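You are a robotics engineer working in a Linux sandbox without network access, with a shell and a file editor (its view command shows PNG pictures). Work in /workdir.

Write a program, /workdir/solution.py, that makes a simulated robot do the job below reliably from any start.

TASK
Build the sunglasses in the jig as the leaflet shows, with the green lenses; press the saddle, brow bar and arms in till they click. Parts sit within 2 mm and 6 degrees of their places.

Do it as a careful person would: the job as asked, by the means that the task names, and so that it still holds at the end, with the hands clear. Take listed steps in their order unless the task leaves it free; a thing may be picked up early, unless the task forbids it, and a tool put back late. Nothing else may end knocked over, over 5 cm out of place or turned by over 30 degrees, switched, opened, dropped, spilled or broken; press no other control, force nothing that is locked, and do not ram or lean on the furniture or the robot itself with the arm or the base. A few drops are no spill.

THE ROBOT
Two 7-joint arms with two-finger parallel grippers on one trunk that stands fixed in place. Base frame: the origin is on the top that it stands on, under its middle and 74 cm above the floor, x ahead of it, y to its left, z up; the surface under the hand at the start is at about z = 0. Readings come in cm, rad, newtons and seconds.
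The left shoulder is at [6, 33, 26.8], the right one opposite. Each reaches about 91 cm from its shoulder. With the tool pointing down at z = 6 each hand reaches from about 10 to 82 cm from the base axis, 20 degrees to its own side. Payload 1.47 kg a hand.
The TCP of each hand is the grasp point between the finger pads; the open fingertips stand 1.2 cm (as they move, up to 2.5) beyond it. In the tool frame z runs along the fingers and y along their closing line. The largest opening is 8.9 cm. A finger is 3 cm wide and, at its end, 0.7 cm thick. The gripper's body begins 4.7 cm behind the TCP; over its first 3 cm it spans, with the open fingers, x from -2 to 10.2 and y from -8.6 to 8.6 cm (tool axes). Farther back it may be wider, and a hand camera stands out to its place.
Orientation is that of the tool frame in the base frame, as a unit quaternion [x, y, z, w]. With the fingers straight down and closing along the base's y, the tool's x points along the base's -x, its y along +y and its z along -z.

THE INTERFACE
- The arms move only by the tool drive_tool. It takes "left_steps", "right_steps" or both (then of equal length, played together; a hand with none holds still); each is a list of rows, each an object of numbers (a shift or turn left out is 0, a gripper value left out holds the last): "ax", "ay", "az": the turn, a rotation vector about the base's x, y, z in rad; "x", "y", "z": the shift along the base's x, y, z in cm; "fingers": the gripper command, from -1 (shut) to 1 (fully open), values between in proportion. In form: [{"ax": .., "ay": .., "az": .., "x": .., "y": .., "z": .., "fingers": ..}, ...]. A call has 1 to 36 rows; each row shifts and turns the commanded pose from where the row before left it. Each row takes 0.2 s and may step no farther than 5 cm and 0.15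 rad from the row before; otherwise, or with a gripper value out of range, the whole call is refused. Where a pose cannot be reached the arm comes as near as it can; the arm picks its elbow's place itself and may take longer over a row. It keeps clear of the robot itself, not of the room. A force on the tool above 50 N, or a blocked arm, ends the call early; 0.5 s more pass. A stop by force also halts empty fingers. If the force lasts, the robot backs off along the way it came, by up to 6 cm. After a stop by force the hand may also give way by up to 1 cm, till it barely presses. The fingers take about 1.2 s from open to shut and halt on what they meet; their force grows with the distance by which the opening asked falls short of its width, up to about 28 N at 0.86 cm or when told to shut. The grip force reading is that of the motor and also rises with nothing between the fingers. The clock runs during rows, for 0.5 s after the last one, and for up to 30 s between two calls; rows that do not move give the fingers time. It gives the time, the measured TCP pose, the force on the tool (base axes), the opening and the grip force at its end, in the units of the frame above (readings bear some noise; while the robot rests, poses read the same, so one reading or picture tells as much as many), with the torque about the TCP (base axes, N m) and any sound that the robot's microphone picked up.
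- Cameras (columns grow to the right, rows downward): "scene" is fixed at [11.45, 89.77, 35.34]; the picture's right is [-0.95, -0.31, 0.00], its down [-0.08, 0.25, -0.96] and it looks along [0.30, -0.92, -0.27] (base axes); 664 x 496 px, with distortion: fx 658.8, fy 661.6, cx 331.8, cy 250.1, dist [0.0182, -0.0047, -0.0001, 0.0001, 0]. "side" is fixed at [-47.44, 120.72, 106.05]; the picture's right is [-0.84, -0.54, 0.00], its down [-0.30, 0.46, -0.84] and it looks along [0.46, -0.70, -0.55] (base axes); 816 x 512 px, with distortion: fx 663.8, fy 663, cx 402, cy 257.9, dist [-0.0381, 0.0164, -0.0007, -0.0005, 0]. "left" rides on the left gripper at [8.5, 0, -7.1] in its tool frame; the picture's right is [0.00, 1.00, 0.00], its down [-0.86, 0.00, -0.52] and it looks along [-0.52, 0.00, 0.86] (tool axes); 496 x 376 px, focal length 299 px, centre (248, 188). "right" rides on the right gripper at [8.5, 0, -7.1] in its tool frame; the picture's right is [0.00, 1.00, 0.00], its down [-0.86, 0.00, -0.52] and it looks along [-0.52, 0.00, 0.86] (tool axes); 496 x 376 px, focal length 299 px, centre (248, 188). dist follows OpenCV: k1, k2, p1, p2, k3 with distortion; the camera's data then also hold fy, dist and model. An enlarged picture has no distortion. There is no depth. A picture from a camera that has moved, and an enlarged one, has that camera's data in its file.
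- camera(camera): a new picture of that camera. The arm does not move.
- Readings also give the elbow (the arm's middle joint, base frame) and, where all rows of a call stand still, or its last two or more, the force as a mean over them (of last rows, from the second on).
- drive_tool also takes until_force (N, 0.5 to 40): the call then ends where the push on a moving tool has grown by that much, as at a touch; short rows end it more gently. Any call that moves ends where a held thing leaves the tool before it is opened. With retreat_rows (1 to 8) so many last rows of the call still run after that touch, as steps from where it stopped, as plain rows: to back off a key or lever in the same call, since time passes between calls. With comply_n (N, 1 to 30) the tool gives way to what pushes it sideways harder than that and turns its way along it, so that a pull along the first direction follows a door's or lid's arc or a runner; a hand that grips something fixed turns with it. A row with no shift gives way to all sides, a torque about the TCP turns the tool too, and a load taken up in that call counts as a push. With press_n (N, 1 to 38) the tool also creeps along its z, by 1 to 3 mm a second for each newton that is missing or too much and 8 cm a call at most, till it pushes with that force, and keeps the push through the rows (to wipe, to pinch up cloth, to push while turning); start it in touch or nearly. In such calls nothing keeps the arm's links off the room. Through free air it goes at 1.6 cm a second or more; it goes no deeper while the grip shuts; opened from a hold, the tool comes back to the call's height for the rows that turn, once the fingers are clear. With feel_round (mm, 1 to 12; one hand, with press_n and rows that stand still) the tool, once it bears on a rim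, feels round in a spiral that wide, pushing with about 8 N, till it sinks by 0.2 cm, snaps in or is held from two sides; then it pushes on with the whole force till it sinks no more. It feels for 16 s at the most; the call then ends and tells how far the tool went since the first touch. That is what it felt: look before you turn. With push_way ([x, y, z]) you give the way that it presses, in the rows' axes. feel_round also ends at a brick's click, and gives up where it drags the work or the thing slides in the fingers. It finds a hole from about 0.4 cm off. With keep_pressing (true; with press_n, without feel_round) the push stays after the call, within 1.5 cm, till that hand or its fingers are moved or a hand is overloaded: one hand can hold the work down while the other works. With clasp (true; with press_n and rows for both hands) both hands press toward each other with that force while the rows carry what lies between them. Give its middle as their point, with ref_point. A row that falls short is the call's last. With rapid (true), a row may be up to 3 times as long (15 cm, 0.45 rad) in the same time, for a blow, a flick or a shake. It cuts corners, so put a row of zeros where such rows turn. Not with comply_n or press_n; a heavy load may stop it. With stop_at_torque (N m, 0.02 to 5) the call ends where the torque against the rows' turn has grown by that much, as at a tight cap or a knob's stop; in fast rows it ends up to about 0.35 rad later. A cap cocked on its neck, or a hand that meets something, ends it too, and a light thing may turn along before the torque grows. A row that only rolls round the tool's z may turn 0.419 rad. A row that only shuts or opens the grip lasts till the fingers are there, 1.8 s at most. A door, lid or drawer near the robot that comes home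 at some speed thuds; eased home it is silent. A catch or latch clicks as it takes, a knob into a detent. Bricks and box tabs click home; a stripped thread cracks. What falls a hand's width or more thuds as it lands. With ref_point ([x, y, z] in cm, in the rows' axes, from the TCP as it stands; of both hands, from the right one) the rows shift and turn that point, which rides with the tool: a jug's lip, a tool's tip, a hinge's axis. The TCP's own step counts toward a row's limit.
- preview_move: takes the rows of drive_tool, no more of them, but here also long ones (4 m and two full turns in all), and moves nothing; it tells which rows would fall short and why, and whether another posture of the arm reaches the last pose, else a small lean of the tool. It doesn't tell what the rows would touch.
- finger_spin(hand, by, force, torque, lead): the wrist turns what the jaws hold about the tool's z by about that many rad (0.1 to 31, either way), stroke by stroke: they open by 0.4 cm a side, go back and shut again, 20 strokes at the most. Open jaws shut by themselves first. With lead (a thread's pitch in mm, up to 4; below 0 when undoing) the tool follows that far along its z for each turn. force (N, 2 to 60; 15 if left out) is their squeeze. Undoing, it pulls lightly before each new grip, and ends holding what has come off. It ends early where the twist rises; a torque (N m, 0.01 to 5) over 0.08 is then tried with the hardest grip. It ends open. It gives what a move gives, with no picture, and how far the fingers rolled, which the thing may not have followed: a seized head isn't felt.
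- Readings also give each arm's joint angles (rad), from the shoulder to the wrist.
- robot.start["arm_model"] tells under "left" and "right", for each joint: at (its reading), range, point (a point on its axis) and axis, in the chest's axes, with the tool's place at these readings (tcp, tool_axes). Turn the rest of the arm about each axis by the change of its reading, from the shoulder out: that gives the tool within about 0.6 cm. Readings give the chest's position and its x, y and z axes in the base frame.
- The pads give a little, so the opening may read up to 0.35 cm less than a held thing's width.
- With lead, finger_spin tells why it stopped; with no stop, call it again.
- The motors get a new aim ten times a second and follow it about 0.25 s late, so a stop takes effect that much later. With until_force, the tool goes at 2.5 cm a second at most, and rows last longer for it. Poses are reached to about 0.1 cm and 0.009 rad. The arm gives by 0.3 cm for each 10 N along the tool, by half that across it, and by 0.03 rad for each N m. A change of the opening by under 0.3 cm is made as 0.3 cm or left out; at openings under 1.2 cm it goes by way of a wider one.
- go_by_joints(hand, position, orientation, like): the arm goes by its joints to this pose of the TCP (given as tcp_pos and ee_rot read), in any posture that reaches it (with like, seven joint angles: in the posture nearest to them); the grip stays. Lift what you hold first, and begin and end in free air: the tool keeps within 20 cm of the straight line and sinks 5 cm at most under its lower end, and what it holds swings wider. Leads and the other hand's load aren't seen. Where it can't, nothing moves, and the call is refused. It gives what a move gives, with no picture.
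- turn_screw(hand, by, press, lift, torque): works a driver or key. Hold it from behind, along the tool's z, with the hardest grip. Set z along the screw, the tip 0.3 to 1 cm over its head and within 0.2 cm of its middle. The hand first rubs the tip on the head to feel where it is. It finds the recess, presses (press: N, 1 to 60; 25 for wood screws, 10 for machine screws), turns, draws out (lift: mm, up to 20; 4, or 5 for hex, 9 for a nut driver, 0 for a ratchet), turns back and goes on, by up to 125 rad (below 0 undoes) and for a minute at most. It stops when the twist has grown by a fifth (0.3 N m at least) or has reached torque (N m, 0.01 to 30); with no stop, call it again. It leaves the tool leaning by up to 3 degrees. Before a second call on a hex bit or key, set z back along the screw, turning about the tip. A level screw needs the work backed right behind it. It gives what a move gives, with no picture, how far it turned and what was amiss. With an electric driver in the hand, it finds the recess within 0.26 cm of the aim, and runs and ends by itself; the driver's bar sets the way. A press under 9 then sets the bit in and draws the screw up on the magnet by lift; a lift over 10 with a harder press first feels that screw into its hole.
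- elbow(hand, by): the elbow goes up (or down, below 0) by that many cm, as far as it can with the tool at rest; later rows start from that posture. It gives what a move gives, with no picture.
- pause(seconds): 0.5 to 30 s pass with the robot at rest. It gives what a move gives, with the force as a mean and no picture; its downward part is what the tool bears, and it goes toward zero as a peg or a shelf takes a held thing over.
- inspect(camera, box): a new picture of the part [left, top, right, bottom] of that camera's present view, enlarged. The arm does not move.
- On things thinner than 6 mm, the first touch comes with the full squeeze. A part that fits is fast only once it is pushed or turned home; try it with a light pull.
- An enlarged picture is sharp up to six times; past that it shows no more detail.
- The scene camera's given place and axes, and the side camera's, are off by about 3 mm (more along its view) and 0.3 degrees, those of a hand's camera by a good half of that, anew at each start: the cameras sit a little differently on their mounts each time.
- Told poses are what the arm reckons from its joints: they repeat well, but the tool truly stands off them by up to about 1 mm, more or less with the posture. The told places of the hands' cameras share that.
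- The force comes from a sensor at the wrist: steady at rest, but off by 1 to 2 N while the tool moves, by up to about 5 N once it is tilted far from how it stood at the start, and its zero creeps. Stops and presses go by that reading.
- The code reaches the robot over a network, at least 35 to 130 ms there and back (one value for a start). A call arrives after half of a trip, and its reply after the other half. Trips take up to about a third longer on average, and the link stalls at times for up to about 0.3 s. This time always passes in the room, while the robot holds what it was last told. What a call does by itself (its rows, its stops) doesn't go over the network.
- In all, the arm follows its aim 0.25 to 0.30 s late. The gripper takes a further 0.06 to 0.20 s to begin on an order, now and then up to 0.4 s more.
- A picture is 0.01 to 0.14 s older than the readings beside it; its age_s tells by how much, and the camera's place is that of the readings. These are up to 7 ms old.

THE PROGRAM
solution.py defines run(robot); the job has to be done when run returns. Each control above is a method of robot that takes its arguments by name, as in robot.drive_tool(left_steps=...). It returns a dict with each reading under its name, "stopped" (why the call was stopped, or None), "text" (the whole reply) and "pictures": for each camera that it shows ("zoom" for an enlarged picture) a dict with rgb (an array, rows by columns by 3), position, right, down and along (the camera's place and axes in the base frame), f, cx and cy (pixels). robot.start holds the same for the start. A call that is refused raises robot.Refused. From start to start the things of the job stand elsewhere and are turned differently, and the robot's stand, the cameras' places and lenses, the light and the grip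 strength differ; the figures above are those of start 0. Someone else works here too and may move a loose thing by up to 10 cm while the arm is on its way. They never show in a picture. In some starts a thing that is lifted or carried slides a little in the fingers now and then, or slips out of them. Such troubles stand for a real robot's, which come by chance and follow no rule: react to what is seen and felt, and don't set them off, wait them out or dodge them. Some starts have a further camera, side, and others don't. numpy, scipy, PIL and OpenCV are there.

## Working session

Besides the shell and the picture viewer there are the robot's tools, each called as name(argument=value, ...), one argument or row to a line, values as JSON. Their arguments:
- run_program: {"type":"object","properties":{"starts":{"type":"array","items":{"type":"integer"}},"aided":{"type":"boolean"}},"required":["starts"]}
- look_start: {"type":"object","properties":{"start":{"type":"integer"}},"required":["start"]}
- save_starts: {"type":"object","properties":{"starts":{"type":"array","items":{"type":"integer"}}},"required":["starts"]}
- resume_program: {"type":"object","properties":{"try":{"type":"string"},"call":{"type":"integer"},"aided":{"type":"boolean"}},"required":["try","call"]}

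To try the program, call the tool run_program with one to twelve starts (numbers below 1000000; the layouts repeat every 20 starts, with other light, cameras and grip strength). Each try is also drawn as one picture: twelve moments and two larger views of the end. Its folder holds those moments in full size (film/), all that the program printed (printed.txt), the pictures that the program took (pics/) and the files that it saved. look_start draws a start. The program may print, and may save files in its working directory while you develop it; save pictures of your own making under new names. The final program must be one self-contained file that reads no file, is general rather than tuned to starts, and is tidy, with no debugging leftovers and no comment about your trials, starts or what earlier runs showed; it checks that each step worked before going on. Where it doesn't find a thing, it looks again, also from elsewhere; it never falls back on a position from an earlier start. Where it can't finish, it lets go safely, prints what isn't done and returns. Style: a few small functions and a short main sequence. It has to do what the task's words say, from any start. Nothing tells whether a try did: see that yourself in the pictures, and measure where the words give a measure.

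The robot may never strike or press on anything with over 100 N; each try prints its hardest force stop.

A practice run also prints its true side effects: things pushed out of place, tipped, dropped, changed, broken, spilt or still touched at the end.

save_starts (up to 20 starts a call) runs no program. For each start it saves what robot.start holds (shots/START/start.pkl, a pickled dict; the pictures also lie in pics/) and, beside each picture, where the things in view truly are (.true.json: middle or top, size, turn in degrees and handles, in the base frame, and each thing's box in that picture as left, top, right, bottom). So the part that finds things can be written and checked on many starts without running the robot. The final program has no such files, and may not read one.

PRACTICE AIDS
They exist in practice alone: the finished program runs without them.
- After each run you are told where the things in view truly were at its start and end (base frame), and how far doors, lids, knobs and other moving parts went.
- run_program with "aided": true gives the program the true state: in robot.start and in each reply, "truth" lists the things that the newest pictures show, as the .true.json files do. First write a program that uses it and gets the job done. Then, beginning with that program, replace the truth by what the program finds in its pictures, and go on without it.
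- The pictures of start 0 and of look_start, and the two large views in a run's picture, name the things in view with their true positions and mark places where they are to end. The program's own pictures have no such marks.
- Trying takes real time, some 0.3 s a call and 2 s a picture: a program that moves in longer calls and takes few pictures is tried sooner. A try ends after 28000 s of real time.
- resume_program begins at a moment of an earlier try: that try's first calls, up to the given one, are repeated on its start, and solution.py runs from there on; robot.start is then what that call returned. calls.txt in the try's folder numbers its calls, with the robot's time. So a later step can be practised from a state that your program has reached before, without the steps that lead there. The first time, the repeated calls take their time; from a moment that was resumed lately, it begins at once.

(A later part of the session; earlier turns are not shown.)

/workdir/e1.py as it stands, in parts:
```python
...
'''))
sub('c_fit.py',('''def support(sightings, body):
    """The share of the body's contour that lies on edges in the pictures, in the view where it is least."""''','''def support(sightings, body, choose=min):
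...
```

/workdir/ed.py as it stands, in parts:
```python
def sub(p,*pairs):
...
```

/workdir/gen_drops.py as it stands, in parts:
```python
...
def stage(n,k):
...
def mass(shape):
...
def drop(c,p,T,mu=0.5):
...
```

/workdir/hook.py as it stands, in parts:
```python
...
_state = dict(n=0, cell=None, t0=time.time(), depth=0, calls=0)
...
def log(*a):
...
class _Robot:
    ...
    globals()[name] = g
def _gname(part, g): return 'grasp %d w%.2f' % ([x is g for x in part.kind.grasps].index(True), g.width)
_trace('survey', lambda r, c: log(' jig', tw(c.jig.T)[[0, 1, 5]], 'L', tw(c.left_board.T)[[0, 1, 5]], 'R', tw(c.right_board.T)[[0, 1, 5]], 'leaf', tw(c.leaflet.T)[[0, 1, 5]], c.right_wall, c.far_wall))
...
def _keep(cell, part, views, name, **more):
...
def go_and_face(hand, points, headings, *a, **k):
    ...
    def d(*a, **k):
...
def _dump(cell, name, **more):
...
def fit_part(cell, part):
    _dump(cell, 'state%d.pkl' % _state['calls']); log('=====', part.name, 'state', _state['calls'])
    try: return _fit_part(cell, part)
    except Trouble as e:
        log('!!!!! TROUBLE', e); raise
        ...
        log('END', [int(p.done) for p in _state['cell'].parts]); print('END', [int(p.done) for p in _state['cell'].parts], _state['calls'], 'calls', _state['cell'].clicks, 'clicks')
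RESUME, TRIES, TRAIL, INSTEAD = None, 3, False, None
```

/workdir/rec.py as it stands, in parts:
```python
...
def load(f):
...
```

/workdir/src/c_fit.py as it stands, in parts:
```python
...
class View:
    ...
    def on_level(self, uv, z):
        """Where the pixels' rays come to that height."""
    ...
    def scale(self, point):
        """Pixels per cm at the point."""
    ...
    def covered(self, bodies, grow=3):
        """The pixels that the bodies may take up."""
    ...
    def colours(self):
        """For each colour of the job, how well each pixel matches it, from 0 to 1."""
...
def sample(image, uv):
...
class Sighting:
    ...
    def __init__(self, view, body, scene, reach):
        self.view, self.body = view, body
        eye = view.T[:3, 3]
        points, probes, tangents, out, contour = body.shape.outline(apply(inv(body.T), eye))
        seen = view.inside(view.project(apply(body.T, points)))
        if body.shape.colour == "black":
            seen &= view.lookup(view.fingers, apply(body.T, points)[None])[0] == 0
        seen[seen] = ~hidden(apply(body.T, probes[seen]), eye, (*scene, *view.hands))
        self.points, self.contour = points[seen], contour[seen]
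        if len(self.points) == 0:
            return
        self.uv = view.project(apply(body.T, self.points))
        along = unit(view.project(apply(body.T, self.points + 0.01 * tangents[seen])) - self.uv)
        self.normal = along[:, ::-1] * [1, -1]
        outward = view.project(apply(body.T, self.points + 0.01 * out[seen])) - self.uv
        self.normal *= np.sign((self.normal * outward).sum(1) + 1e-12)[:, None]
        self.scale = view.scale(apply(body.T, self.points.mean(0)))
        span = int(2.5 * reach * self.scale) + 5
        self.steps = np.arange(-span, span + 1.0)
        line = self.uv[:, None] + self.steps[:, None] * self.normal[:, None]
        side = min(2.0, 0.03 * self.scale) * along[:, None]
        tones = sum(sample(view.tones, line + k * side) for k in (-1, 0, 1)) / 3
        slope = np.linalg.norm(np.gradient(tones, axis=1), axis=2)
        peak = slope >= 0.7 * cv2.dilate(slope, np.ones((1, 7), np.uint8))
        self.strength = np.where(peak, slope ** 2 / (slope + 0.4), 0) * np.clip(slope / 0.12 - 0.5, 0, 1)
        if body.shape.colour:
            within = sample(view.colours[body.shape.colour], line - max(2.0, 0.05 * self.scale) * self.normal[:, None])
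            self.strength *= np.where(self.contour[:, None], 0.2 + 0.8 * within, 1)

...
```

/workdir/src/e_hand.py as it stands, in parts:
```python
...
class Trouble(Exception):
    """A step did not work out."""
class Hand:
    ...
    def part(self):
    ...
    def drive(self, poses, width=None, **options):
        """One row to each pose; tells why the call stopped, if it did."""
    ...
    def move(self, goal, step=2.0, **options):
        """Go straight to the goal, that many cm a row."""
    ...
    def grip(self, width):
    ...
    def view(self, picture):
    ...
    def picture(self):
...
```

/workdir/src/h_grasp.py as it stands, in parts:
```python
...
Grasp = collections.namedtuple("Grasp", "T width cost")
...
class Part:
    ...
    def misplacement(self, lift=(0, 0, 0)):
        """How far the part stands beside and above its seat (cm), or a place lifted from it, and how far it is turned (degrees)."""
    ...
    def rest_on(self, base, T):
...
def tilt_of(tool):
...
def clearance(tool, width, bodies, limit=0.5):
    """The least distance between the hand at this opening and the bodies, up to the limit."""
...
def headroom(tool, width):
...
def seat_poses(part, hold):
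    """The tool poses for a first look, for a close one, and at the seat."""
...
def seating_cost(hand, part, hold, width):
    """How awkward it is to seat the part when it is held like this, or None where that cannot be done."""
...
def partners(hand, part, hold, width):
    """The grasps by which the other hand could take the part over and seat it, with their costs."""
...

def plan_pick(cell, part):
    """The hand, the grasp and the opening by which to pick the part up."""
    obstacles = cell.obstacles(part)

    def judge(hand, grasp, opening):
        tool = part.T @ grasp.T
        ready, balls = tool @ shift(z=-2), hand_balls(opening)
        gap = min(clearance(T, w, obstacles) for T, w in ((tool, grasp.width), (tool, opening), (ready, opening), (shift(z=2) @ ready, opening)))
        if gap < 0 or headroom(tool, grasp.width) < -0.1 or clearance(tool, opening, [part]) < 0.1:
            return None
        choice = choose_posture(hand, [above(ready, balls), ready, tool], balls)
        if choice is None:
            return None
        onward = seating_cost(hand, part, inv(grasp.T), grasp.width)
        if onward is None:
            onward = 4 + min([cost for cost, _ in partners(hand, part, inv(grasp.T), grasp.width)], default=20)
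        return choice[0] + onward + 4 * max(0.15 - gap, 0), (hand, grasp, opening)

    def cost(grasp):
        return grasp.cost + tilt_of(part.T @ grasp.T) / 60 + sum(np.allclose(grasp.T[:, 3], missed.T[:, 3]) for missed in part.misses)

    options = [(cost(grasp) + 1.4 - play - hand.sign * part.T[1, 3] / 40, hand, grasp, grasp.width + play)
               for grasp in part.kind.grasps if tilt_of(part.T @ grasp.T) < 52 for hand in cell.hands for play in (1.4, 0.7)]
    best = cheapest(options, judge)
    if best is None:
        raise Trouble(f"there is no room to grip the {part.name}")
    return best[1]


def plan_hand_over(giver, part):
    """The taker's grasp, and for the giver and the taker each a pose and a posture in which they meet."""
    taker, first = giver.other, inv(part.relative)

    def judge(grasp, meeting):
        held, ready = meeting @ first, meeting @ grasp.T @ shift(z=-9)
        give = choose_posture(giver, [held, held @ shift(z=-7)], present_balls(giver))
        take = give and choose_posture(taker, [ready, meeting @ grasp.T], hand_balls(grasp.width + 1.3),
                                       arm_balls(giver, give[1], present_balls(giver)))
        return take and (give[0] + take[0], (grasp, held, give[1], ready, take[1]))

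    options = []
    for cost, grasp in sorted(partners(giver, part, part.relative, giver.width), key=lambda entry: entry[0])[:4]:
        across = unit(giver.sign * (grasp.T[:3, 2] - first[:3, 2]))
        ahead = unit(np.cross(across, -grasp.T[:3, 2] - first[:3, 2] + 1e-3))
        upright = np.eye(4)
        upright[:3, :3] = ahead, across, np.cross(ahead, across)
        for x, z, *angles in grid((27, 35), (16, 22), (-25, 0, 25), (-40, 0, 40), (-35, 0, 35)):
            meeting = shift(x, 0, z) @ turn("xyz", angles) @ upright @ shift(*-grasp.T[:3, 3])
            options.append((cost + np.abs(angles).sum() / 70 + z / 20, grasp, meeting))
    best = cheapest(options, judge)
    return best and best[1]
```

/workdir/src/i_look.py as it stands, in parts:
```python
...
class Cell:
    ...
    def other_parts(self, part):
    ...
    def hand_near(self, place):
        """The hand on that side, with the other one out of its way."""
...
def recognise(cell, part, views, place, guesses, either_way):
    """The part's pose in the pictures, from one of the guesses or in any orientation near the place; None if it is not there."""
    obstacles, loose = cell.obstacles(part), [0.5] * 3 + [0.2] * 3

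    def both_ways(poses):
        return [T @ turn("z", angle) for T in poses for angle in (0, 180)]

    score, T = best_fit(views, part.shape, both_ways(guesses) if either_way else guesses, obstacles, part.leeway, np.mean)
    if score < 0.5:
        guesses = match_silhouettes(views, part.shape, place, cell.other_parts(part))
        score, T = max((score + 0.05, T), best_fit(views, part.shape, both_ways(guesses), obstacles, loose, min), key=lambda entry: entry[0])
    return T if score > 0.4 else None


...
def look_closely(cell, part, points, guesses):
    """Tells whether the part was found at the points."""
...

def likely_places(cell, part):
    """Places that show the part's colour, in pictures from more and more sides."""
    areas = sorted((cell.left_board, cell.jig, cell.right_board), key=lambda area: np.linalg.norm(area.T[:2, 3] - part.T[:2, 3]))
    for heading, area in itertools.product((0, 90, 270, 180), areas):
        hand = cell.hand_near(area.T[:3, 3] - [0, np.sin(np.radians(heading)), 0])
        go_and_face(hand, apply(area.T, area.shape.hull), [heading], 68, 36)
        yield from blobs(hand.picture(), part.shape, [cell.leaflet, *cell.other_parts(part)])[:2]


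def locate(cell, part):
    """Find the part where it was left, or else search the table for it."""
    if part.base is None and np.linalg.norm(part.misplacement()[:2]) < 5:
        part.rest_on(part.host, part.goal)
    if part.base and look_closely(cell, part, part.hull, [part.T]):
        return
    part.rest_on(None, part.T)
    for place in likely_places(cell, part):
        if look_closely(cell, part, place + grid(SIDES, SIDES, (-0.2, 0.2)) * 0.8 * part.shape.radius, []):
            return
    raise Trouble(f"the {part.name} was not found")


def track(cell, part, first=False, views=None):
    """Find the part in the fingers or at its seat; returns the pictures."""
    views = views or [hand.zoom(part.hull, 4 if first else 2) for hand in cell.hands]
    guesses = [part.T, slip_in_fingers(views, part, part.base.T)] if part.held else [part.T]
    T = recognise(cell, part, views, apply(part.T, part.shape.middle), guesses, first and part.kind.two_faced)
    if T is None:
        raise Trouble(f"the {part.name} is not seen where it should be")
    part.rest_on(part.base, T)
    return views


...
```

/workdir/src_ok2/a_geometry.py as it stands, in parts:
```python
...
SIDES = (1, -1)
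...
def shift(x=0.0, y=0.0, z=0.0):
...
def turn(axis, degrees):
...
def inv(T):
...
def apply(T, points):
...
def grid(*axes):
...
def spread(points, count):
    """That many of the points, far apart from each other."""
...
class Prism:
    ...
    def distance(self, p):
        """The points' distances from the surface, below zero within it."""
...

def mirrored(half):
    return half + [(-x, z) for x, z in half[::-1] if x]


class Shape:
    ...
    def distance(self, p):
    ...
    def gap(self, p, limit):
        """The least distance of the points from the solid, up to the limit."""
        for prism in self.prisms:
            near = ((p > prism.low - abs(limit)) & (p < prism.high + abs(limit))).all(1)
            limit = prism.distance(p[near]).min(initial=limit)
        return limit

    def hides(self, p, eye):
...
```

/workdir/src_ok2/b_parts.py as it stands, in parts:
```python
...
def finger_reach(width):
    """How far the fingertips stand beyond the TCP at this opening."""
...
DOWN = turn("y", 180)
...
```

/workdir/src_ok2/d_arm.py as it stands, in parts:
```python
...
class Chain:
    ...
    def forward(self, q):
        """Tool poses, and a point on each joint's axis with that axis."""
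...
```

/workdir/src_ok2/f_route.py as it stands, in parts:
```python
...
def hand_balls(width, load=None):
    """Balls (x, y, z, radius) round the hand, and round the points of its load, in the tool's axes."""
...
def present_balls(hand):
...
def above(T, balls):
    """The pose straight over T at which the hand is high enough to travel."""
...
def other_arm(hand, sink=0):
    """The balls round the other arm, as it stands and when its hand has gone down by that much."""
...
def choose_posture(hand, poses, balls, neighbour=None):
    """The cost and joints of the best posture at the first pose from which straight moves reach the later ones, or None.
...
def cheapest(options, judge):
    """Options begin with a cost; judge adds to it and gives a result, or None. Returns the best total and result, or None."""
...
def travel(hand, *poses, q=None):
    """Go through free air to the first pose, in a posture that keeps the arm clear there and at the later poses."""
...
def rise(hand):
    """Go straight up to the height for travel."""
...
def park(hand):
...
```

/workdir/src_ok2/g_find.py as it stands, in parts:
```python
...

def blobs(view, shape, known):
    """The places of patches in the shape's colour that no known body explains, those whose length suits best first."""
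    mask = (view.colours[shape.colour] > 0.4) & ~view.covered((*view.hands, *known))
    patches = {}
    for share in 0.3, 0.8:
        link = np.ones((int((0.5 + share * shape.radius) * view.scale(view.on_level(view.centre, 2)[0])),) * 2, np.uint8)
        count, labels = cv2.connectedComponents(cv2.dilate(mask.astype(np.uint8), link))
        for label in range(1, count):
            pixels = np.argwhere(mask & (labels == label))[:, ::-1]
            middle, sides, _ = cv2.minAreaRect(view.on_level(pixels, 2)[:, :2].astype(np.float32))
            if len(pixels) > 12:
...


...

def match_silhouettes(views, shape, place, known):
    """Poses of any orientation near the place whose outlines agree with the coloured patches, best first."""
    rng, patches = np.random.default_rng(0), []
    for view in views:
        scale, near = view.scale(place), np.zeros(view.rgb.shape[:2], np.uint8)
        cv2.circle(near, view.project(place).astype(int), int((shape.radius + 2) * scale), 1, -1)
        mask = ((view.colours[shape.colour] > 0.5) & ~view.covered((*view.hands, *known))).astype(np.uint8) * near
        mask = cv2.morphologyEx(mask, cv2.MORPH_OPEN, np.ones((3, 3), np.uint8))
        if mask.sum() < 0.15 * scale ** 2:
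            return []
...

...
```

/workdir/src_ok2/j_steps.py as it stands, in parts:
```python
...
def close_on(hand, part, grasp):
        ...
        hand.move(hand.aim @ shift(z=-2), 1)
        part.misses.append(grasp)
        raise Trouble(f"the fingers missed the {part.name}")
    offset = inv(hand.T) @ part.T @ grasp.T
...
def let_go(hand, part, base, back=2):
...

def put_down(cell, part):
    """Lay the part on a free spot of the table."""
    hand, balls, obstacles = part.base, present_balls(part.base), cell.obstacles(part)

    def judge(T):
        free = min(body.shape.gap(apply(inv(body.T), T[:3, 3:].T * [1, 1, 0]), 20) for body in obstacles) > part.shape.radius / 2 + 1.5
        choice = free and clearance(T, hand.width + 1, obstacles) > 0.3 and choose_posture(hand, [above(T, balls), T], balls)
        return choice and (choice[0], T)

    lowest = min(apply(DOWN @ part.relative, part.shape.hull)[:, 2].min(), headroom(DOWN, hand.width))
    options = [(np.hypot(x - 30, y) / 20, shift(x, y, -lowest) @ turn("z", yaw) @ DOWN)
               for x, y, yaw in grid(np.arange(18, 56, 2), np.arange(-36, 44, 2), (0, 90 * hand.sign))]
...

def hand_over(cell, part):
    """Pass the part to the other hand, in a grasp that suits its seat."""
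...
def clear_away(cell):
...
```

```bash
cd /workdir && python - <<'E'
from ed import sub
s=open('src/h_grasp.py').read()
a=s.index('def plan_pick(cell, part):'); b=s.index('def plan_hand_over(giver, part):')
s=s[:a]+'''def onward_cost(hand, part, grasp):
    """How awkward it is to get the part into its seat after this grasp, by way of the other hand if need be."""
    cost = seating_cost(hand, part, inv(grasp.T), grasp.width)
    if cost is None:
        cost = 4 + min([cost for cost, _ in partners(hand, part, inv(grasp.T), grasp.width)], default=20)
    return cost


def makeshift_grasps(part):
    """Grasps from above on any two opposite spots of the part, to get it out of a tight place."""
    for angles in grid(np.arange(0, 180, 15), (-20, 0, 20), (-40, -20, 0, 20, 40)):
        axes = inv(part.T) @ shift(*apply(part.T, part.shape.middle)) @ turn("ZXY", angles) @ DOWN
        points = apply(inv(axes), part.shape.points)
        x, y, z = points.T
        for slide, depth in grid(np.linspace(x.min() - 0.9, x.max() + 0.9, 9), (0.4, 0.7, 1.2)):
            tip = z[np.abs(x - slide) < 1.2].min() + depth
            outside = np.hypot(np.maximum(np.abs(x - slide) - 1.2, 0), np.maximum(z - tip + 0.4, 0)) - 0.3
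            held, met = outside < -0.1, y[outside < 0.15]
            width = np.ptp(met)
            near, far = (points[held & (s * y > (s * y[held]).max() - 0.06), ::2] for s in SIDES)
            skew = np.linalg.norm(near[:, None] - far, axis=2).min() / (0.1 + 0.3 * width)
            wedge = (width - np.ptp(y[held])) / 0.25
            if max(skew, wedge) < 1 and 0.2 < width < 6:
                T = axes @ shift(slide, met.min() + width / 2, tip - finger_reach(width))
                for flip in 0, 180:
                    yield Grasp(T @ turn("z", flip), width, skew + wedge + 0.3 / depth + abs(slide) / 5)


def plan_pick(cell, part):
    """The hand, the grasp and the opening by which to pick the part up."""
    obstacles = cell.obstacles(part)

    def judge(hand, grasp, opening, onward):
        tool = part.T @ grasp.T
        ready, balls, gap = tool @ shift(z=-2), hand_balls(opening), 0.3
        for T, width in (tool, opening), (tool, grasp.width), (ready, opening), (shift(z=2) @ ready, opening):
            gap = clearance(shift(z=0.15) @ T, width, obstacles, gap)
            if gap < (0.1 if onward else 0.02):
                return None
        if headroom(tool, grasp.width) < -0.1 or clearance(tool, opening, [part]) < 0.1:
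            return None
        choice = choose_posture(hand, [above(ready, balls), ready, tool], balls)
        return choice and (choice[0] + (onward(hand, part, grasp) if onward else 0) - 6 * (gap - 0.3), (hand, grasp, opening))

    def options(grasps, onward):
        for grasp in grasps:
            tool = part.T @ grasp.T
            misses = sum(np.linalg.norm(tool[:3, 3] - missed) < 0.6 for missed in part.misses)
            if tilt_of(tool) < 52 and misses < 2:
                for hand, play in itertools.product(cell.hands, (1.4, 0.7)):
                    cost = grasp.cost + tilt_of(tool) / 60 + misses + 1.4 - play - hand.sign * tool[1, 3] / 40
                    yield cost, hand, grasp, grasp.width + play, onward

    best = cheapest(options(part.kind.grasps, onward_cost), judge) or cheapest(options(makeshift_grasps(part), None), judge)
    if best is None:
        raise Trouble(f"there is no room to grip the {part.name}")
    return best[1]


'''+s[b:]
open('src/h_grasp.py','w').write(s)
s=open('src/j_steps.py').read()
s=s.replace("        part.misses.append(grasp)\n        raise Trouble(f\"the fingers missed","        part.misses.append((part.T @ grasp.T)[:3, 3])\n        raise Trouble(f\"the fingers missed").replace("part.misses.append(grasp)","part.misses.append(tool[:3, 3])")
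open('src/j_steps.py','w').write(s)
s=open('hook.py').read().replace("""def _gname(part, g): return 'grasp %d w%.2f' % ([x is g for x in part.kind.grasps].index(True), g.width)""","""def _gname(part, g): return 'grasp %d w%.2f' % (next((i for i, x in enumerate(part.kind.grasps) if x is g), -1), g.width)""")
open('hook.py','w').write(s)
E
cat > t_dr.py <<'E'
from gen_drops import *
seed=int(sys.argv[1]); D=pickle.load(open('v/drops%d.pkl'%seed,'rb'))
for i,(n,k,T) in enumerate(D):
    if len(sys.argv)>2 and str(i) not in sys.argv[2:]: continue
    c,p=stage(n,k); p.rest_on(c.table,T); t=time.time(); z=apply(T,p.shape.points)[:,2]
    try:
        h,g,o=plan_pick(c,p); gi=next((j for j,x in enumerate(p.kind.grasps) if x is g),-1); tool=T@g.T
        r='%s g%d w%.2f o%.1f tilt %.0f gap %.2f on %.1f'%(h.side[0],gi,g.width,o-g.width,tilt_of(tool),clearance(shift(z=.15)@tool,o,c.obstacles(p)),onward_cost(h,p,g))
    except Trouble as e: r='NONE'
    print(seed,i,p.name.split()[-1],np.round(apply(inv(c.jig.T)@T,p.shape.middle)[:2]),'z %.1f..%.1f'%(z.min(),z.max()),r,'%.0fs'%(time.time()-t),flush=True)
E
(timeout 570 python t_dr.py 1 > v/dr1.txt 2>&1 & timeout 570 python t_dr.py 2 > v/dr2.txt 2>&1; wait); wc -l v/dr?.txt; cat v/dr?.txt | grep -E "NONE|g-1|on 2|Error" | head -70
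```

```text
  53 v/dr1.txt
  78 v/dr2.txt
 131 total
1 1 lens [  9. -10.] z -0.0..1.5 l g-1 w4.66 o1.4 tilt 20 gap 0.03 on 4.8 91s
1 2 lens [10. -1.] z 0.0..2.3 r g14 w3.79 o1.4 tilt 24 gap 0.23 on 24.0 1s
1 5 arm [19.  1.] z 1.2..1.7 r g-1 w0.69 o1.4 tilt 20 gap 0.25 on 4.2 4s
1 8 lens [  5. -11.] z -0.0..0.2 NONE 124s
1 9 lens [-3. -3.] z 1.3..2.8 l g-1 w5.08 o1.4 tilt 0 gap 0.50 on 5.4 4s
1 11 bar [-4. -4.] z 1.3..8.5 l g-1 w1.31 o1.4 tilt 0 gap 0.50 on 24.0 1s
1 14 front [-10.  -5.] z 0.0..5.9 l g-1 w0.83 o1.4 tilt 0 gap 0.50 on 5.3 2s
1 15 lens [10. -5.] z -0.0..3.3 l g-1 w4.82 o1.4 tilt 0 gap 0.50 on 4.7 1s
1 16 lens [11. -2.] z 0.0..2.0 r g13 w3.79 o1.4 tilt 20 gap 0.29 on 24.0 1s
1 18 bar [-15.  -0.] z 0.0..3.6 l g-1 w0.83 o1.4 tilt 0 gap 0.40 on 24.0 1s
1 24 saddle [-7. -4.] z 2.5..5.8 l g-1 w2.47 o1.4 tilt 20 gap 0.50 on 24.0 4s
1 29 lens [ 13. -13.] z -0.0..0.2 NONE 95s
1 30 lens [19.  2.] z 1.2..2.6 r g-1 w5.03 o1.4 tilt 20 gap 0.50 on 4.8 4s
1 31 saddle [-10.  -5.] z 0.0..2.4 l g-1 w2.58 o1.4 tilt 0 gap 0.45 on 24.0 2s
1 32 bar [-16.  -2.] z 1.2..3.0 l g-1 w0.73 o1.4 tilt 0 gap 0.50 on 24.0 1s
1 38 saddle [-21.   0.] z 1.2..3.7 l g-1 w2.91 o1.4 tilt 28 gap 0.34 on 24.0 12s
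1 40 arm [17.  3.] z 1.2..1.7 r g-1 w1.02 o1.4 tilt 20 gap 0.42 on 24.0 2s
1 41 arm [-8.  3.] z 1.3..3.9 l g-1 w0.46 o1.4 tilt 0 gap 0.50 on 5.3 1s
1 43 lens [13. -5.] z -0.0..0.2 NONE 104s
1 44 lens [-6. -5.] z 1.6..6.3 l g-1 w5.36 o1.4 tilt 20 gap 0.22 on 24.0 2s
1 45 saddle [-4. -9.] z -0.0..2.9 r g-1 w0.92 o1.4 tilt 0 gap 0.50 on 24.0 3s
1 46 bar [-11.  -4.] z -0.0..0.7 r g-1 w1.76 o1.4 tilt 0 gap 0.50 on 4.0 18s
1 47 arm [18.  3.] z 0.2..3.1 r g-1 w0.56 o1.4 tilt 20 gap 0.33 on 0.0 2s
1 48 arm [ 6. -3.] z 1.3..7.9 r g-1 w0.63 o1.4 tilt 0 gap 0.25 on 0.0 2s
1 49 front [-8. -5.] z 1.3..5.1 l g-1 w0.95 o1.4 tilt 0 gap 0.50 on 5.4 1s
1 50 lens [ 4. -1.] z 1.3..1.5 r g12 w3.79 o0.7 tilt 0 gap 0.24 on 24.0 1s
2 0 front [-10.  -6.] z 1.2..5.9 l g-1 w0.83 o1.4 tilt 20 gap 0.50 on 6.5 2s
2 2 lens [12.  4.] z -0.0..0.2 NONE 82s
2 3 saddle [-4. -4.] z 1.3..3.4 l g-1 w0.99 o1.4 tilt 0 gap 0.50 on 4.9 33s
2 5 arm [14.  5.] z 0.0..3.3 r g-1 w0.72 o1.4 tilt 20 gap 0.38 on 5.1 2s
2 6 arm [-7.  8.] z -0.0..2.3 l g-1 w1.17 o1.4 tilt 0 gap 0.50 on 24.0 1s
2 9 lens [ 1. -5.] z 2.8..7.0 l g-1 w4.92 o1.4 tilt 0 gap 0.50 on 24.0 3s
2 11 bar [-17.  -4.] z 0.0..3.6 l g-1 w0.46 o1.4 tilt 0 gap 0.50 on 5.4 1s
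2 12 arm [28. -4.] z 1.2..3.8 r g-1 w0.48 o1.4 tilt 0 gap 0.33 on 5.3 2s
2 15 lens [ 21. -11.] z 1.2..2.6 r g-1 w4.02 o1.4 tilt 40 gap 0.50 on 24.0 15s
2 16 lens [-8. -8.] z 0.5..5.5 l g-1 w5.20 o1.4 tilt 0 gap 0.50 on 24.0 1s
2 19 arm [8. 2.] z 1.3..1.8 r g-1 w1.11 o1.4 tilt 20 gap 0.50 on 4.2 9s
2 22 lens [ 10. -13.] z -0.0..0.2 l g13 w3.79 o1.4 tilt 0 gap 0.23 on 24.0 2s
2 23 lens [ 1. -3.] z 1.3..1.5 r g16 w3.79 o1.4 tilt 0 gap 0.34 on 24.0 1s
2 26 arm [17. -2.] z 1.2..3.6 r g-1 w1.71 o1.4 tilt 0 gap 0.31 on 5.5 2s
2 27 arm [20. -1.] z 1.2..3.4 r g-1 w0.82 o1.4 tilt 20 gap 0.50 on 4.4 4s
2 29 lens [ 23. -15.] z 1.2..1.4 NONE 82s
2 32 bar [-24.  -2.] z 1.2..2.7 l g-1 w1.30 o1.4 tilt 20 gap 0.36 on 24.0 1s
2 33 arm [10. -1.] z -0.0..2.5 l g-1 w0.83 o1.4 tilt 28 gap 0.38 on 4.4 6s
2 34 arm [5. 7.] z 1.3..1.8 r g-1 w1.71 o1.4 tilt 0 gap 0.50 on 5.6 4s
2 36 lens [17. -9.] z 1.2..2.6 r g15 w3.79 o1.4 tilt 14 gap 0.50 on 24.0 1s
2 37 lens [11. -2.] z -0.0..2.0 r g14 w3.79 o0.7 tilt 19 gap 0.18 on 24.0 1s
2 41 arm [-7. -4.] z -0.0..2.9 l g-1 w0.60 o1.4 tilt 20 gap 0.50 on 0.2 1s
2 42 front [-11.  -9.] z 1.1..5.7 l g-1 w0.80 o1.4 tilt 20 gap 0.50 on 5.1 1s
2 44 lens [ 4. -5.] z 1.3..5.4 NONE 61s
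2 47 arm [15.  2.] z -0.0..0.4 r g-1 w0.96 o1.4 tilt 20 gap 0.50 on 4.4 14s
2 57 lens [ 7. -5.] z 1.3..5.8 r g-1 w4.23 o1.4 tilt 20 gap 0.50 on 6.8 3s
2 58 lens [ 7. -5.] z 1.3..5.7 r g-1 w4.88 o1.4 tilt 20 gap 0.22 on 5.2 2s
2 64 lens [12. -5.] z -0.0..5.1 r g-1 w0.27 o1.4 tilt 0 gap 0.50 on 24.0 1s
2 68 arm [18. -7.] z 2.2..8.7 r g-1 w1.75 o1.4 tilt 28 gap 0.50 on 5.0 1s
2 71 lens [14. -7.] z 0.0..1.9 r g18 w3.79 o1.4 tilt 19 gap 0.31 on 24.0 1s
2 72 lens [ 5. -6.] z 4.8..6.2 l g14 w3.79 o1.4 tilt 14 gap 0.50 on 24.0 1s
2 76 arm [24. -2.] z 1.2..1.6 r g-1 w1.11 o1.4 tilt 20 gap 0.50 on 4.1 13s
```

```bash
cd /workdir && python - <<'E'
from ed import sub
sub('a_geometry.py',
('''        for prism in self.prisms:
            near = ((p > prism.low - abs(limit)) & (p < prism.high + abs(limit))).all(1)
            limit = prism.distance(p[near]).min(initial=limit)
        return limit
''','''        p = within(p, self, abs(limit) + 0.1)
        for prism in self.prisms if len(p) else ():
            if len(near := within(p, prism, abs(limit))):
                limit = prism.distance(near).min(initial=limit)
        return limit
'''),
('''def mirrored(half):''','''def within(points, solid, margin):
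    """Those of the points that lie in the solid's bounding box, widened by the margin."""
    for axis in 2, 1, 0:
        points = points[(points[:, axis] > solid.low[axis] - margin) & (points[:, axis] < solid.high[axis] + margin)]
    return points


def mirrored(half):'''))
sub('c_fit.py',('''            within = sample(view.colours[body.shape.colour], line - max(2.0, 0.05 * self.scale) * self.normal[:, None])
            self.strength *= np.where(self.contour[:, None], 0.2 + 0.8 * within, 1)''','''            inner = sample(view.colours[body.shape.colour], line - max(2.0, 0.05 * self.scale) * self.normal[:, None])
            self.strength *= np.where(self.contour[:, None], 0.2 + 0.8 * inner, 1)'''))
sub('h_grasp.py',
('(0.4, 0.7, 1.2)):','(0.2, 0.4, 0.7, 1.2)):'),('held, met = outside < -0.1,','held, met = outside < -0.08,'),
('''    def judge(hand, grasp, opening, onward):
        tool = part.T @ grasp.T
        ready, balls, gap = tool @ shift(z=-2), hand_balls(opening), 0.3
        for T, width in (tool, opening), (tool, grasp.width), (ready, opening), (shift(z=2) @ ready, opening):
            gap = clearance(shift(z=0.15) @ T, width, obstacles, gap)
            if gap < (0.1 if onward else 0.02):
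                return None
        if headroom(tool, grasp.width) < -0.1 or clearance(tool, opening, [part]) < 0.1:
            return None
''','''    def judge(hand, grasp, opening, onward):
        tool = part.T @ grasp.T
        ready, balls, gap = tool @ shift(z=-2), hand_balls(opening), 0.3
        if headroom(tool, grasp.width) < -0.1:
            return None
        for T, width in (tool, grasp.width), (tool, opening), (ready, opening), (shift(z=2) @ ready, opening):
            gap = clearance(shift(z=0.25) @ T, width, obstacles, gap)
            if gap < (0.1 if onward else 0.03):
                return None
        if clearance(tool, grasp.width, obstacles) < -0.08 or clearance(tool, opening, [part]) < 0.1:
            return None
'''))
E
(timeout 570 python t_dr.py 1 > v/dr1.txt 2>&1 & timeout 570 python t_dr.py 2 > v/dr2.txt 2>&1; wait); wc -l v/dr?.txt; cat v/dr?.txt | grep -E "NONE|gap 0.0|gap 0.1|Error| [0-9][0-9]+s" | head -70;  cat v/dr?.txt | grep -c "g-1"
```

```text
  105 v/dr1.txt
  105 v/dr2.txt
  210 total
1 6 arm [-3.  4.] z 1.3..1.8 l g15 w0.68 o1.4 tilt 0 gap 0.17 on 4.1 2s
1 9 lens [-3. -3.] z 1.3..2.8 l g18 w3.79 o0.7 tilt 14 gap 0.15 on 24.0 0s
1 12 arm [24. -4.] z 1.2..3.8 r g12 w0.44 o1.4 tilt 1 gap 0.15 on 5.5 1s
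1 19 arm [31. -9.] z 1.2..1.7 r g14 w0.68 o1.4 tilt 0 gap 0.17 on 4.1 1s
1 27 arm [23. -0.] z 1.2..3.8 r g12 w0.44 o1.4 tilt 1 gap 0.15 on 5.5 1s
1 33 arm [9. 4.] z 1.2..1.8 r g16 w0.68 o1.4 tilt 2 gap 0.12 on 4.1 1s
1 38 saddle [-21.   0.] z 1.2..3.7 l g-1 w2.91 o1.4 tilt 28 gap 0.19 on 24.0 2s
1 40 arm [17.  3.] z 1.2..1.7 r g-1 w0.87 o1.4 tilt 0 gap 0.18 on 24.0 1s
1 54 arm [19. -2.] z -0.0..3.7 r g14 w0.68 o0.7 tilt 20 gap 0.13 on 4.4 0s
1 88 bar [-16.  -4.] z 0.0..2.7 l g13 w1.16 o1.4 tilt 17 gap 0.17 on 4.0 1s
1 91 front [ -3. -10.] z -0.0..4.3 l g16 w2.35 o1.4 tilt 36 gap 0.14 on 0.2 2s
1 96 arm [12. -1.] z -0.0..0.4 l g-1 w1.21 o0.7 tilt 0 gap 0.04 on 4.2 4s
1 97 arm [-3.  3.] z 1.3..1.7 l g18 w0.68 o1.4 tilt 0 gap 0.17 on 4.5 2s
2 3 saddle [-4. -4.] z 1.3..3.4 l g-1 w0.93 o1.4 tilt 20 gap 0.14 on 4.7 9s
2 8 lens [-3. -8.] z -0.0..2.7 r g10 w4.96 o1.4 tilt 34 gap 0.17 on 4.0 1s
2 13 arm [27.  2.] z 1.2..1.6 r g14 w0.68 o1.4 tilt 0 gap 0.17 on 4.1 2s
2 19 arm [8. 2.] z 1.3..1.8 r g-1 w0.73 o1.4 tilt 0 gap 0.16 on 4.2 1s
2 20 arm [-3. -1.] z 1.3..1.7 l g14 w0.68 o1.4 tilt 0 gap 0.17 on 4.5 2s
2 26 arm [17. -2.] z 1.2..3.6 r g14 w0.68 o1.4 tilt 10 gap 0.08 on 4.4 1s
2 28 front [-23.  -9.] z 1.2..3.0 l g19 w2.35 o1.4 tilt 50 gap 0.16 on 0.0 3s
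2 37 lens [11. -2.] z -0.0..2.0 r g14 w3.79 o0.7 tilt 19 gap 0.18 on 24.0 0s
2 44 lens [ 4. -5.] z 1.3..5.4 r g-1 w5.12 o0.7 tilt 0 gap 0.06 on 24.0 16s
2 62 arm [-3. -0.] z 1.3..1.7 l g21 w0.68 o1.4 tilt 0 gap 0.17 on 4.1 2s
2 76 arm [24. -2.] z 1.2..1.6 r g-1 w1.08 o1.4 tilt 20 gap 0.19 on 24.0 1s
2 81 bar [-13.  -6.] z 0.9..2.1 l g10 w1.16 o1.4 tilt 4 gap 0.14 on 4.0 0s
2 82 arm [29.  1.] z 1.2..3.5 r g4 w0.44 o0.7 tilt 8 gap 0.09 on 0.0 0s
2 83 arm [16.  1.] z 0.0..5.9 r g13 w0.44 o1.4 tilt 27 gap 0.10 on 5.5 1s
2 86 lens [ 1. -6.] z 1.3..6.1 r g-1 w0.23 o1.4 tilt 28 gap 0.50 on 5.2 17s
2 89 arm [9. 4.] z 1.3..1.8 l g15 w0.68 o1.4 tilt 0 gap 0.17 on 4.1 1s
2 96 arm [ 5. 10.] z 0.0..1.9 l g21 w0.68 o1.4 tilt 18 gap 0.15 on 4.1 2s
2 98 front [ 1. -9.] z 0.0..3.3 r g25 w2.35 o1.4 tilt 19 gap 0.08 on 24.0 4s
2 103 arm [28. -1.] z 1.2..1.7 r g18 w0.68 o1.4 tilt 0 gap 0.14 on 4.4 1s
81
```

```bash
cd /workdir && python - <<'E'
from ed import sub
s=open('src/j_steps.py').read()
a=s.index('def put_down(cell, part):'); b=s.index('def hand_over(cell, part):')
s=s[:a]+'''def put_down(cell, part):
    """Lay the part flat on a spot of the table that has room round it."""
    hand, T = part.base, plan_put_down(cell, part)
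    park(hand.other)
    travel(hand, above(T, present_balls(hand)), T)
    hand.move(shift(z=-0.3) @ T, 0.5, until_force=3)
    let_go(hand, part, cell.table)
    rise(hand)


'''+s[b:]
s=s.replace("tries=6","tries=10")
open('src/j_steps.py','w').write(s)
sub('h_grasp.py',('def plan_hand_over(giver, part):','''def plan_put_down(cell, part):
    """The tool pose at which the part in the fingers touches a free spot of the table."""
    hand, obstacles, balls = part.base, cell.obstacles(part), present_balls(part.base)
    load = apply(part.relative, spread(part.shape.points, 25))

    def lowered(T):
        return shift(z=-min(apply(T, load)[:, 2].min(), headroom(T, hand.width))) @ T

    def judge(T):
        choice = clearance(T, hand.width + 1, obstacles) > 0.3 and choose_posture(hand, [above(T, balls), T], balls)
        return choice and (choice[0], T)

    leans = [lowered(turn("xy", angles) @ DOWN) for angles in grid(*[range(-30, 31, 15)] * 2)]
    level = min(leans, key=lambda T: apply(T, load)[:, 2].mean() + tilt_of(T) / 80)
    options = []
    for x, y, yaw in grid(range(16, 52, 2), range(-36, 44, 2), range(0, 360, 90)):
        T = shift(x, y) @ turn("z", yaw) @ level
        outline = apply(T, load)
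        room = min(body.shape.gap(apply(inv(body.T), outline), 5) for body in (*obstacles[:3], cell.leaflet))
        if room > 0.5 and outline[:, 0].min() > 14:
            options.append((np.hypot(x - 28, y) / 20 + 5 - room, T))
    best = cheapest(options, judge)
    if best is None:
        raise Trouble(f"there is no room to lay the {part.name} down")
    return best[1]


def plan_hand_over(giver, part):'''))
sub('g_find.py',
('''def blobs(view, shape, known):
    """The places of patches in the shape's colour that no known body explains, those whose length suits best first."""
    mask = (view.colours[shape.colour] > 0.4) & ~view.covered((*view.hands, *known))
''','''def unexplained(cell, view, part):
    """The pixels over the table that show the part's colour, and no other known thing."""
    colour = view.colours[part.shape.colour]
    mask = (colour > 0.5) & ~view.covered((*view.hands, *cell.other_parts(part)))
    if part.shape.colour == "black":
        mask &= ~view.covered([cell.jig], 6) | (view.levels - view.cast < 4.0).all(2)
    pixels = np.argwhere(mask)
    spots = view.on_level(pixels[:, ::-1], 0)
    x, y, _ = spots.T
    off_table = (x < 12) | (x > cell.far_wall - 2) | (y < cell.right_wall + 2) | (y > cell.left_board.T[1, 3] + 22)
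    on_leaflet = view.covered([cell.leaflet], int(1.5 * view.scale(cell.leaflet.T[:3, 3])))[tuple(pixels.T)]
    mask[tuple(pixels[off_table | on_leaflet].T)] = False
    return mask.astype(np.uint8)


def blobs(view, mask, shape):
    """The places of the mask's patches, those whose length suits the shape best first."""
'''),
('cv2.dilate(mask.astype(np.uint8), link)','cv2.dilate(mask, link)'),('np.argwhere(mask & (labels == label))','np.argwhere(mask * labels == label)'),
('''def match_silhouettes(views, shape, place, known):
    """Poses of any orientation near the place whose outlines agree with the coloured patches, best first."""
    rng, patches = np.random.default_rng(0), []
    for view in views:
''','''def match_silhouettes(views, masks, shape, place):
    """Poses of any orientation near the place whose outlines agree with the masks, best first."""
    rng, patches = np.random.default_rng(0), []
    for view, mask in zip(views, masks):
'''),
('''        mask = ((view.colours[shape.colour] > 0.5) & ~view.covered((*view.hands, *known))).astype(np.uint8) * near
        mask = cv2.morphologyEx(mask, cv2.MORPH_OPEN''','''        mask = cv2.morphologyEx(mask * near, cv2.MORPH_OPEN'''))
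s=open('src/i_look.py').read()
s=s.replace("match_silhouettes(views, part.shape, place, cell.other_parts(part))","match_silhouettes(views, [unexplained(cell, view, part) for view in views], part.shape, place)")
a=s.index('def likely_places(cell, part):'); b=s.index('def track(cell')
s=s[:a]+'''def likely_places(cell, part):
    """Places that show the part's colour, in pictures from more and more sides, beginning where it was last."""
    last, tried = apply(part.T, part.shape.middle) * [1, 1, 0], []
    areas = sorted((body.T[:3, 3] for body in (cell.left_board, cell.jig, cell.right_board)), key=lambda area: np.linalg.norm(area - last))
    for headings in (0, 90), (270, 180):
        for area, heading in itertools.product((last, *areas), headings):
            with contextlib.suppress(Trouble):
                hand = cell.hand_near(area - [0, np.sin(np.radians(heading)), 0])
                go_and_face(hand, area + grid(SIDES, SIDES, (0,)) * 10, [heading], 68, 34)
                view = hand.picture()
                places = blobs(view, unexplained(cell, view, part), part.shape)
                fresh = [place for place in places if all(np.linalg.norm(place - other) > 2.5 for other in tried)][:2]
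                tried += fresh
                yield from fresh
        tried.clear()


def locate(cell, part):
    """Find the part where it was left, or else search the table for it."""
    if part.base is None and np.linalg.norm(part.misplacement()[:2]) < 5:
        part.rest_on(part.host, part.goal)
    if part.base and look_closely(cell, part, part.hull, [part.T]):
        return
    part.rest_on(None, part.T)
    for place in likely_places(cell, part):
        with contextlib.suppress(Trouble):
            if look_closely(cell, part, place + grid(SIDES, SIDES, (-0.2, 0.2)) * 0.8 * part.shape.radius, []):
                return
    raise Trouble(f"the {part.name} was not found")


'''+s[b:]
open('src/i_look.py','w').write(s)
s=open('hook.py').read()
s=s.replace("RESUME, TRIES, TRAIL, INSTEAD = None, 3, False, None\n",'''_blobs, _carry, _persist = blobs, carry, persist
def blobs(view, mask, shape):
    r = _blobs(view, mask, shape); c = _state['cell']; _state['n'] += 1
    _keep(c, _state['part'] if 'part' in _state else c.front, [view], 'b%03d' % _state['n'])
    log('blobs b%03d' % _state['n'], np.round(np.array(r[:4]).reshape(-1, 3)[:, :2]).astype(int).tolist()); return r
def carry(cell, part):
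    k = cell.parts.index(part); _state['part'] = part
    if k in DROPS and k not in _state.setdefault('dropped', []):
        _state['dropped'].append(k); h = part.base
        rng = np.random.default_rng([SEED, k, int(abs(cell.robot.start['left_tcp_pos'][0]) * 100)]); share = rng.random() ** 0.7
        park(h.other); poses = seat_poses(part, part.relative)
        choice = seating_cost(h, part, part.relative, h.width) is not None and choose_posture(h, poses, present_balls(h), other_arm(h))
        if choice:
            q = h.joints + share * (choice[1] - h.joints); T = h.chain.forward(q)[0][0]
            with contextlib.suppress(Trouble): travel(h, above(shift(*rng.normal(0, 1.5, 2)) @ T, present_balls(h)))
        log('INJECT drop at', apply(part.T, part.shape.middle)); part.rest_on(None, part.T); h.grip(h.width + 1.0); h.drive([h.aim] * 3)
        raise Trouble(f"injected drop of {part.name}")
    return _carry(cell, part)
def persist(cell, step, *a, tries=10):
    try: return _persist(cell, step, *a, tries=min(tries, TRIES))
    except Trouble:
        if not DROPS or step is not fit_part or a[0] is cell.front: raise
        log('GAVE UP', a[0].name); print('GAVE UP', a[0].name); clear_away(cell); cell.parts[cell.parts.index(a[0])].seat = shift(0, 0, -50)
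RESUME, TRIES, TRAIL, INSTEAD, DROPS, SEED = None, 5, False, None, (), 0
''')
s=s.replace("    _dump(cell, 'state%d.pkl' % _state['calls']); log(","    _state['part'] = part; _dump(cell, 'state%d.pkl' % _state['calls']); log(")
open('hook.py','w').write(s)
E
cat > t_pd.py <<'E'
"""after extraction: put down, then is there a way to the seat?"""
from gen_drops import *
seed=int(sys.argv[1]); D=pickle.load(open('v/drops%d.pkl'%seed,'rb'))
for i,(n,k,T) in enumerate(D):
    if len(sys.argv)>2 and str(i) not in sys.argv[2:]: continue
    c,p=stage(n,k); p.rest_on(c.table,T); out=[]
    try:
      for r in range(3):
        h,g,o=plan_pick(c,p); on=onward_cost(h,p,g); out.append('%s g%d on %.1f'%(h.side[0],next((j for j,x in enumerate(p.kind.grasps) if x is g),-1),on))
        p.base,p.relative=h,inv(g.T); c.now[h.side+'_width']=g.width
        if seating_cost(h,p,p.relative,g.width) is not None or plan_hand_over(h,p): out.append('OK'); break
        t=time.time(); tool=plan_put_down(c,p); P=tool@p.relative; p.rest_on(None,P); c.now[h.side+'_width']=8.87
        P=drop(c,p,P); p.rest_on(c.table,P); out.append('down %s %.0fs'%(np.round(apply(P,p.shape.middle)[:2]),time.time()-t))
    except Trouble as e: out.append(str(e))
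    if len(out)>2 or out[-1]!='OK': print(seed,i,n,p.name.split()[-1],' | '.join(out),flush=True)
print('end')
E
(timeout 570 python t_pd.py 1 > v/pd1.txt 2>&1 & timeout 570 python t_pd.py 2 > v/pd2.txt 2>&1; wait); wc -l v/pd?.txt; cat v/pd?.txt | grep -vE "^[^|]*\|[^|]*\|[^|]*\| OK" | head -50; head -8 v/pd1.txt
```

```text
  28 v/pd1.txt
  18 v/pd2.txt
  46 total
1 31 9 saddle l g-1 on 24.0 | down [17. -4.] 1s | r g11 on 24.0 | down [16.  6.] 1s | l g0 on 0.1 | OK
1 32 19 bar l g-1 on 24.0 | down [22.  0.] 1s | l g-1 on 24.0 | down [22.  0.] 1s | l g-1 on 24.0 | down [22. -0.] 1s
end
2 64 12 lens r g-1 on 24.0 | down [23. -2.] 1s | l g18 on 24.0 | down [20. -1.] 1s | l g11 on 4.0 | OK
2 98 16 front r g25 on 24.0 | down [ 48. -34.] 1s | r g24 on 24.0 | down [ 48. -34.] 2s | r g24 on 24.0 | down [ 48. -34.] 2s
end
1 1 10 lens r g-1 on 24.0 | down [19. -1.] 1s | r g8 on 4.0 | OK
1 2 18 lens r g14 on 24.0 | down [ 48. -33.] 2s | r g11 on 4.2 | OK
1 9 13 lens l g18 on 24.0 | down [20. -1.] 1s | r g11 on 4.0 | OK
1 11 3 bar l g-1 on 24.0 | down [18.  7.] 1s | r g14 on 4.1 | OK
1 16 15 lens r g13 on 24.0 | down [19.  0.] 1s | r g9 on 4.0 | OK
1 18 10 bar l g-1 on 24.0 | down [20.  2.] 1s | r g-1 on 5.4 | OK
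1 24 16 saddle l g-1 on 24.0 | down [46. 31.] 1s | l g32 on 6.3 | OK
1 31 9 saddle l g-1 on 24.0 | down [17. -4.] 1s | r g11 on 24.0 | down [16.  6.] 1s | l g0 on 0.1 | OK
```

```bash
cd /workdir && cat > t_st.py <<'E'
from gen_drops import *
from scipy.spatial import ConvexHull
def stable(shape):
    m,_=mass(shape); P=np.concatenate([p.corners for p in shape.prisms]); H=ConvexHull(P); out=[]
    for eq in H.equations:
        n=eq[:3]
        if any(n@o[0]>0.997 for o in out): continue
        on=P[np.abs(P@n+eq[3])<0.02]; R=Rotation.align_vectors([[0,0,-1]],[n])[0].as_matrix()
        hull=cv2.convexHull((on@R.T)[:,:2].astype(np.float32)); d=cv2.pointPolygonTest(hull,tuple(map(float,(R@m)[:2])),True)
        h=-(m@n+eq[3])
        if d>0.0: T=np.eye(4); T[:3,:3]=R; out.append((n,np.degrees(np.arctan2(d,h)),shift(z=h)@T@shift(*-m)))
    return out
for k in map(int,sys.argv[1:]):
  for n,margin,T0 in stable(stage(0,k)[1].shape):
    row=[]
    for lay,yaw in zip([0,2,3,5]*2,range(10,360,45)):
        c,p=stage(lay,k); p.rest_on(c.table,shift(16 if lay in(2,5) else 19,c.jig.T[1,3])@turn('z',yaw)@T0)
        if min(b.shape.gap(apply(inv(b.T),p.hull),1) for b in c.obstacles(p))<0: row.append('-'); continue
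        try:
            h,g,o=plan_pick(c,p); on=onward_cost(h,p,g); p.base,p.relative=h,inv(g.T); c.now[h.side+'_width']=g.width
            ok=seating_cost(h,p,p.relative,g.width) is not None or plan_hand_over(h,p)
            row.append('g%d%s'%(next((j for j,x in enumerate(p.kind.grasps) if x is g),-1),'' if ok else '!!'))
        except Trouble: row.append('NONE')
    print(p.name.split()[-1],'down',n,'%.0f°'%margin,*row,flush=True)
E
(timeout 570 python t_st.py 0 1 4 > v/st1.txt 2>&1 & timeout 570 python t_st.py 3 5 > v/st2.txt 2>&1; wait); cat v/st?.txt
```

```text
front down [-0.    0.01  1.  ] 17° g-1 g-1 g-1 - g-1 g-1 g-1 g-1
front down [-0. -0. -1.] 5° g1 g1 g0 g0 g0 g0 g0 g0
front down [-0.    0.93 -0.36] 46° g27 g34 g26 g35 g27 g28 g26 -
front down [-0. -1.  0.] 74° g16 g22!! g16 g22!! g16 g36 g33 g23!!
lens down [-0.93  0.   -0.37] 3° g-1!! g-1 g5 g-1!! g5 g5 g-1!! g-1
lens down [-0. -0.  1.] 4° g-1 g-1 g-1 g-1 g-1 g-1 g-1 g-1
lens down [ 0.96  0.   -0.27] 3° g-1!! g-1!! g-1 g-1 g-1!! g-1 g-1!! g-1!!
lens down [-0. -1.  0.] 86° g9 g8 g8 g8 g8 g9 g9 g9
lens down [ 0.77 -0.   -0.63] 2° g6 g0 g-1 g-1!! g-1!! g-1!! g0 g6
lens down [-0.  1.  0.] 86° g11 g10 g10 g10 g10 g11 g11 g11
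lens down [ 0.  0. -1.] 3° g1 g1 g0 g0 g0 g1 g0 g0
bar down [1. 0. 0.] 3° g-1 g-1 g-1 g-1 g-1 g-1 g-1 g-1
bar down [ 0. -1. -0.] 56° g11 g11 g15 g14 g14 g14 g10 g11
bar down [-0.  0.  1.] 29° g-1 g-1 g-1 g-1 g-1 g-1 g-1 g-1
bar down [-0. -0. -1.] 5° g1 g1 g1 g0 g0 g1 g0 g0
bar down [-0.  1. -0.] 56° g12 g12 g16 - g17 g17 g13 g12
bar down [-1.  0.  0.] 3° g-1 g-1 g-1 g-1 g-1 g-1 g-1 g-1
saddle down [ 0.94 -0.    0.33] 25° g29 g29 g29 g28 g28 g28 g29 g29
saddle down [ 0.   -0.95 -0.3 ] 49° g0 g0 g0 g0 g0 g9!! g8 g1!!
saddle down [-0. -0.  1.] 18° g32 g33 g24 g25 g25 g24 g33 g32
saddle down [-0.94 -0.    0.33] 25° g21 g21 g20 g20 g20 g20 g20 g21
saddle down [-0.  1. -0.] 65° g16 g16 g16 g16 g19 g18 g18 g17
saddle down [ 0.  0. -1.] 6° g7 g-1!! g6 g6 g7 g7 g7 g7
arm down [-1. -0. -0.] 2° g-1 g-1 g9 g-1 g-1 g9 g-1 g-1
arm down [ 0.02 -0.    1.  ] 18° g13 g13 g13 g12 g12 g12 g12 g13
arm down [-0.09 -0.   -1.  ] 7° g6 g6 g0 g0 g0 g0 g7 g6
arm down [0. 1. 0.] 71° g20 g20 g16 g17 g17 g17 g21 g20
arm down [ 0. -1.  0.] 72° g19 g19 g15 g14 g14 g14 g18 -
```

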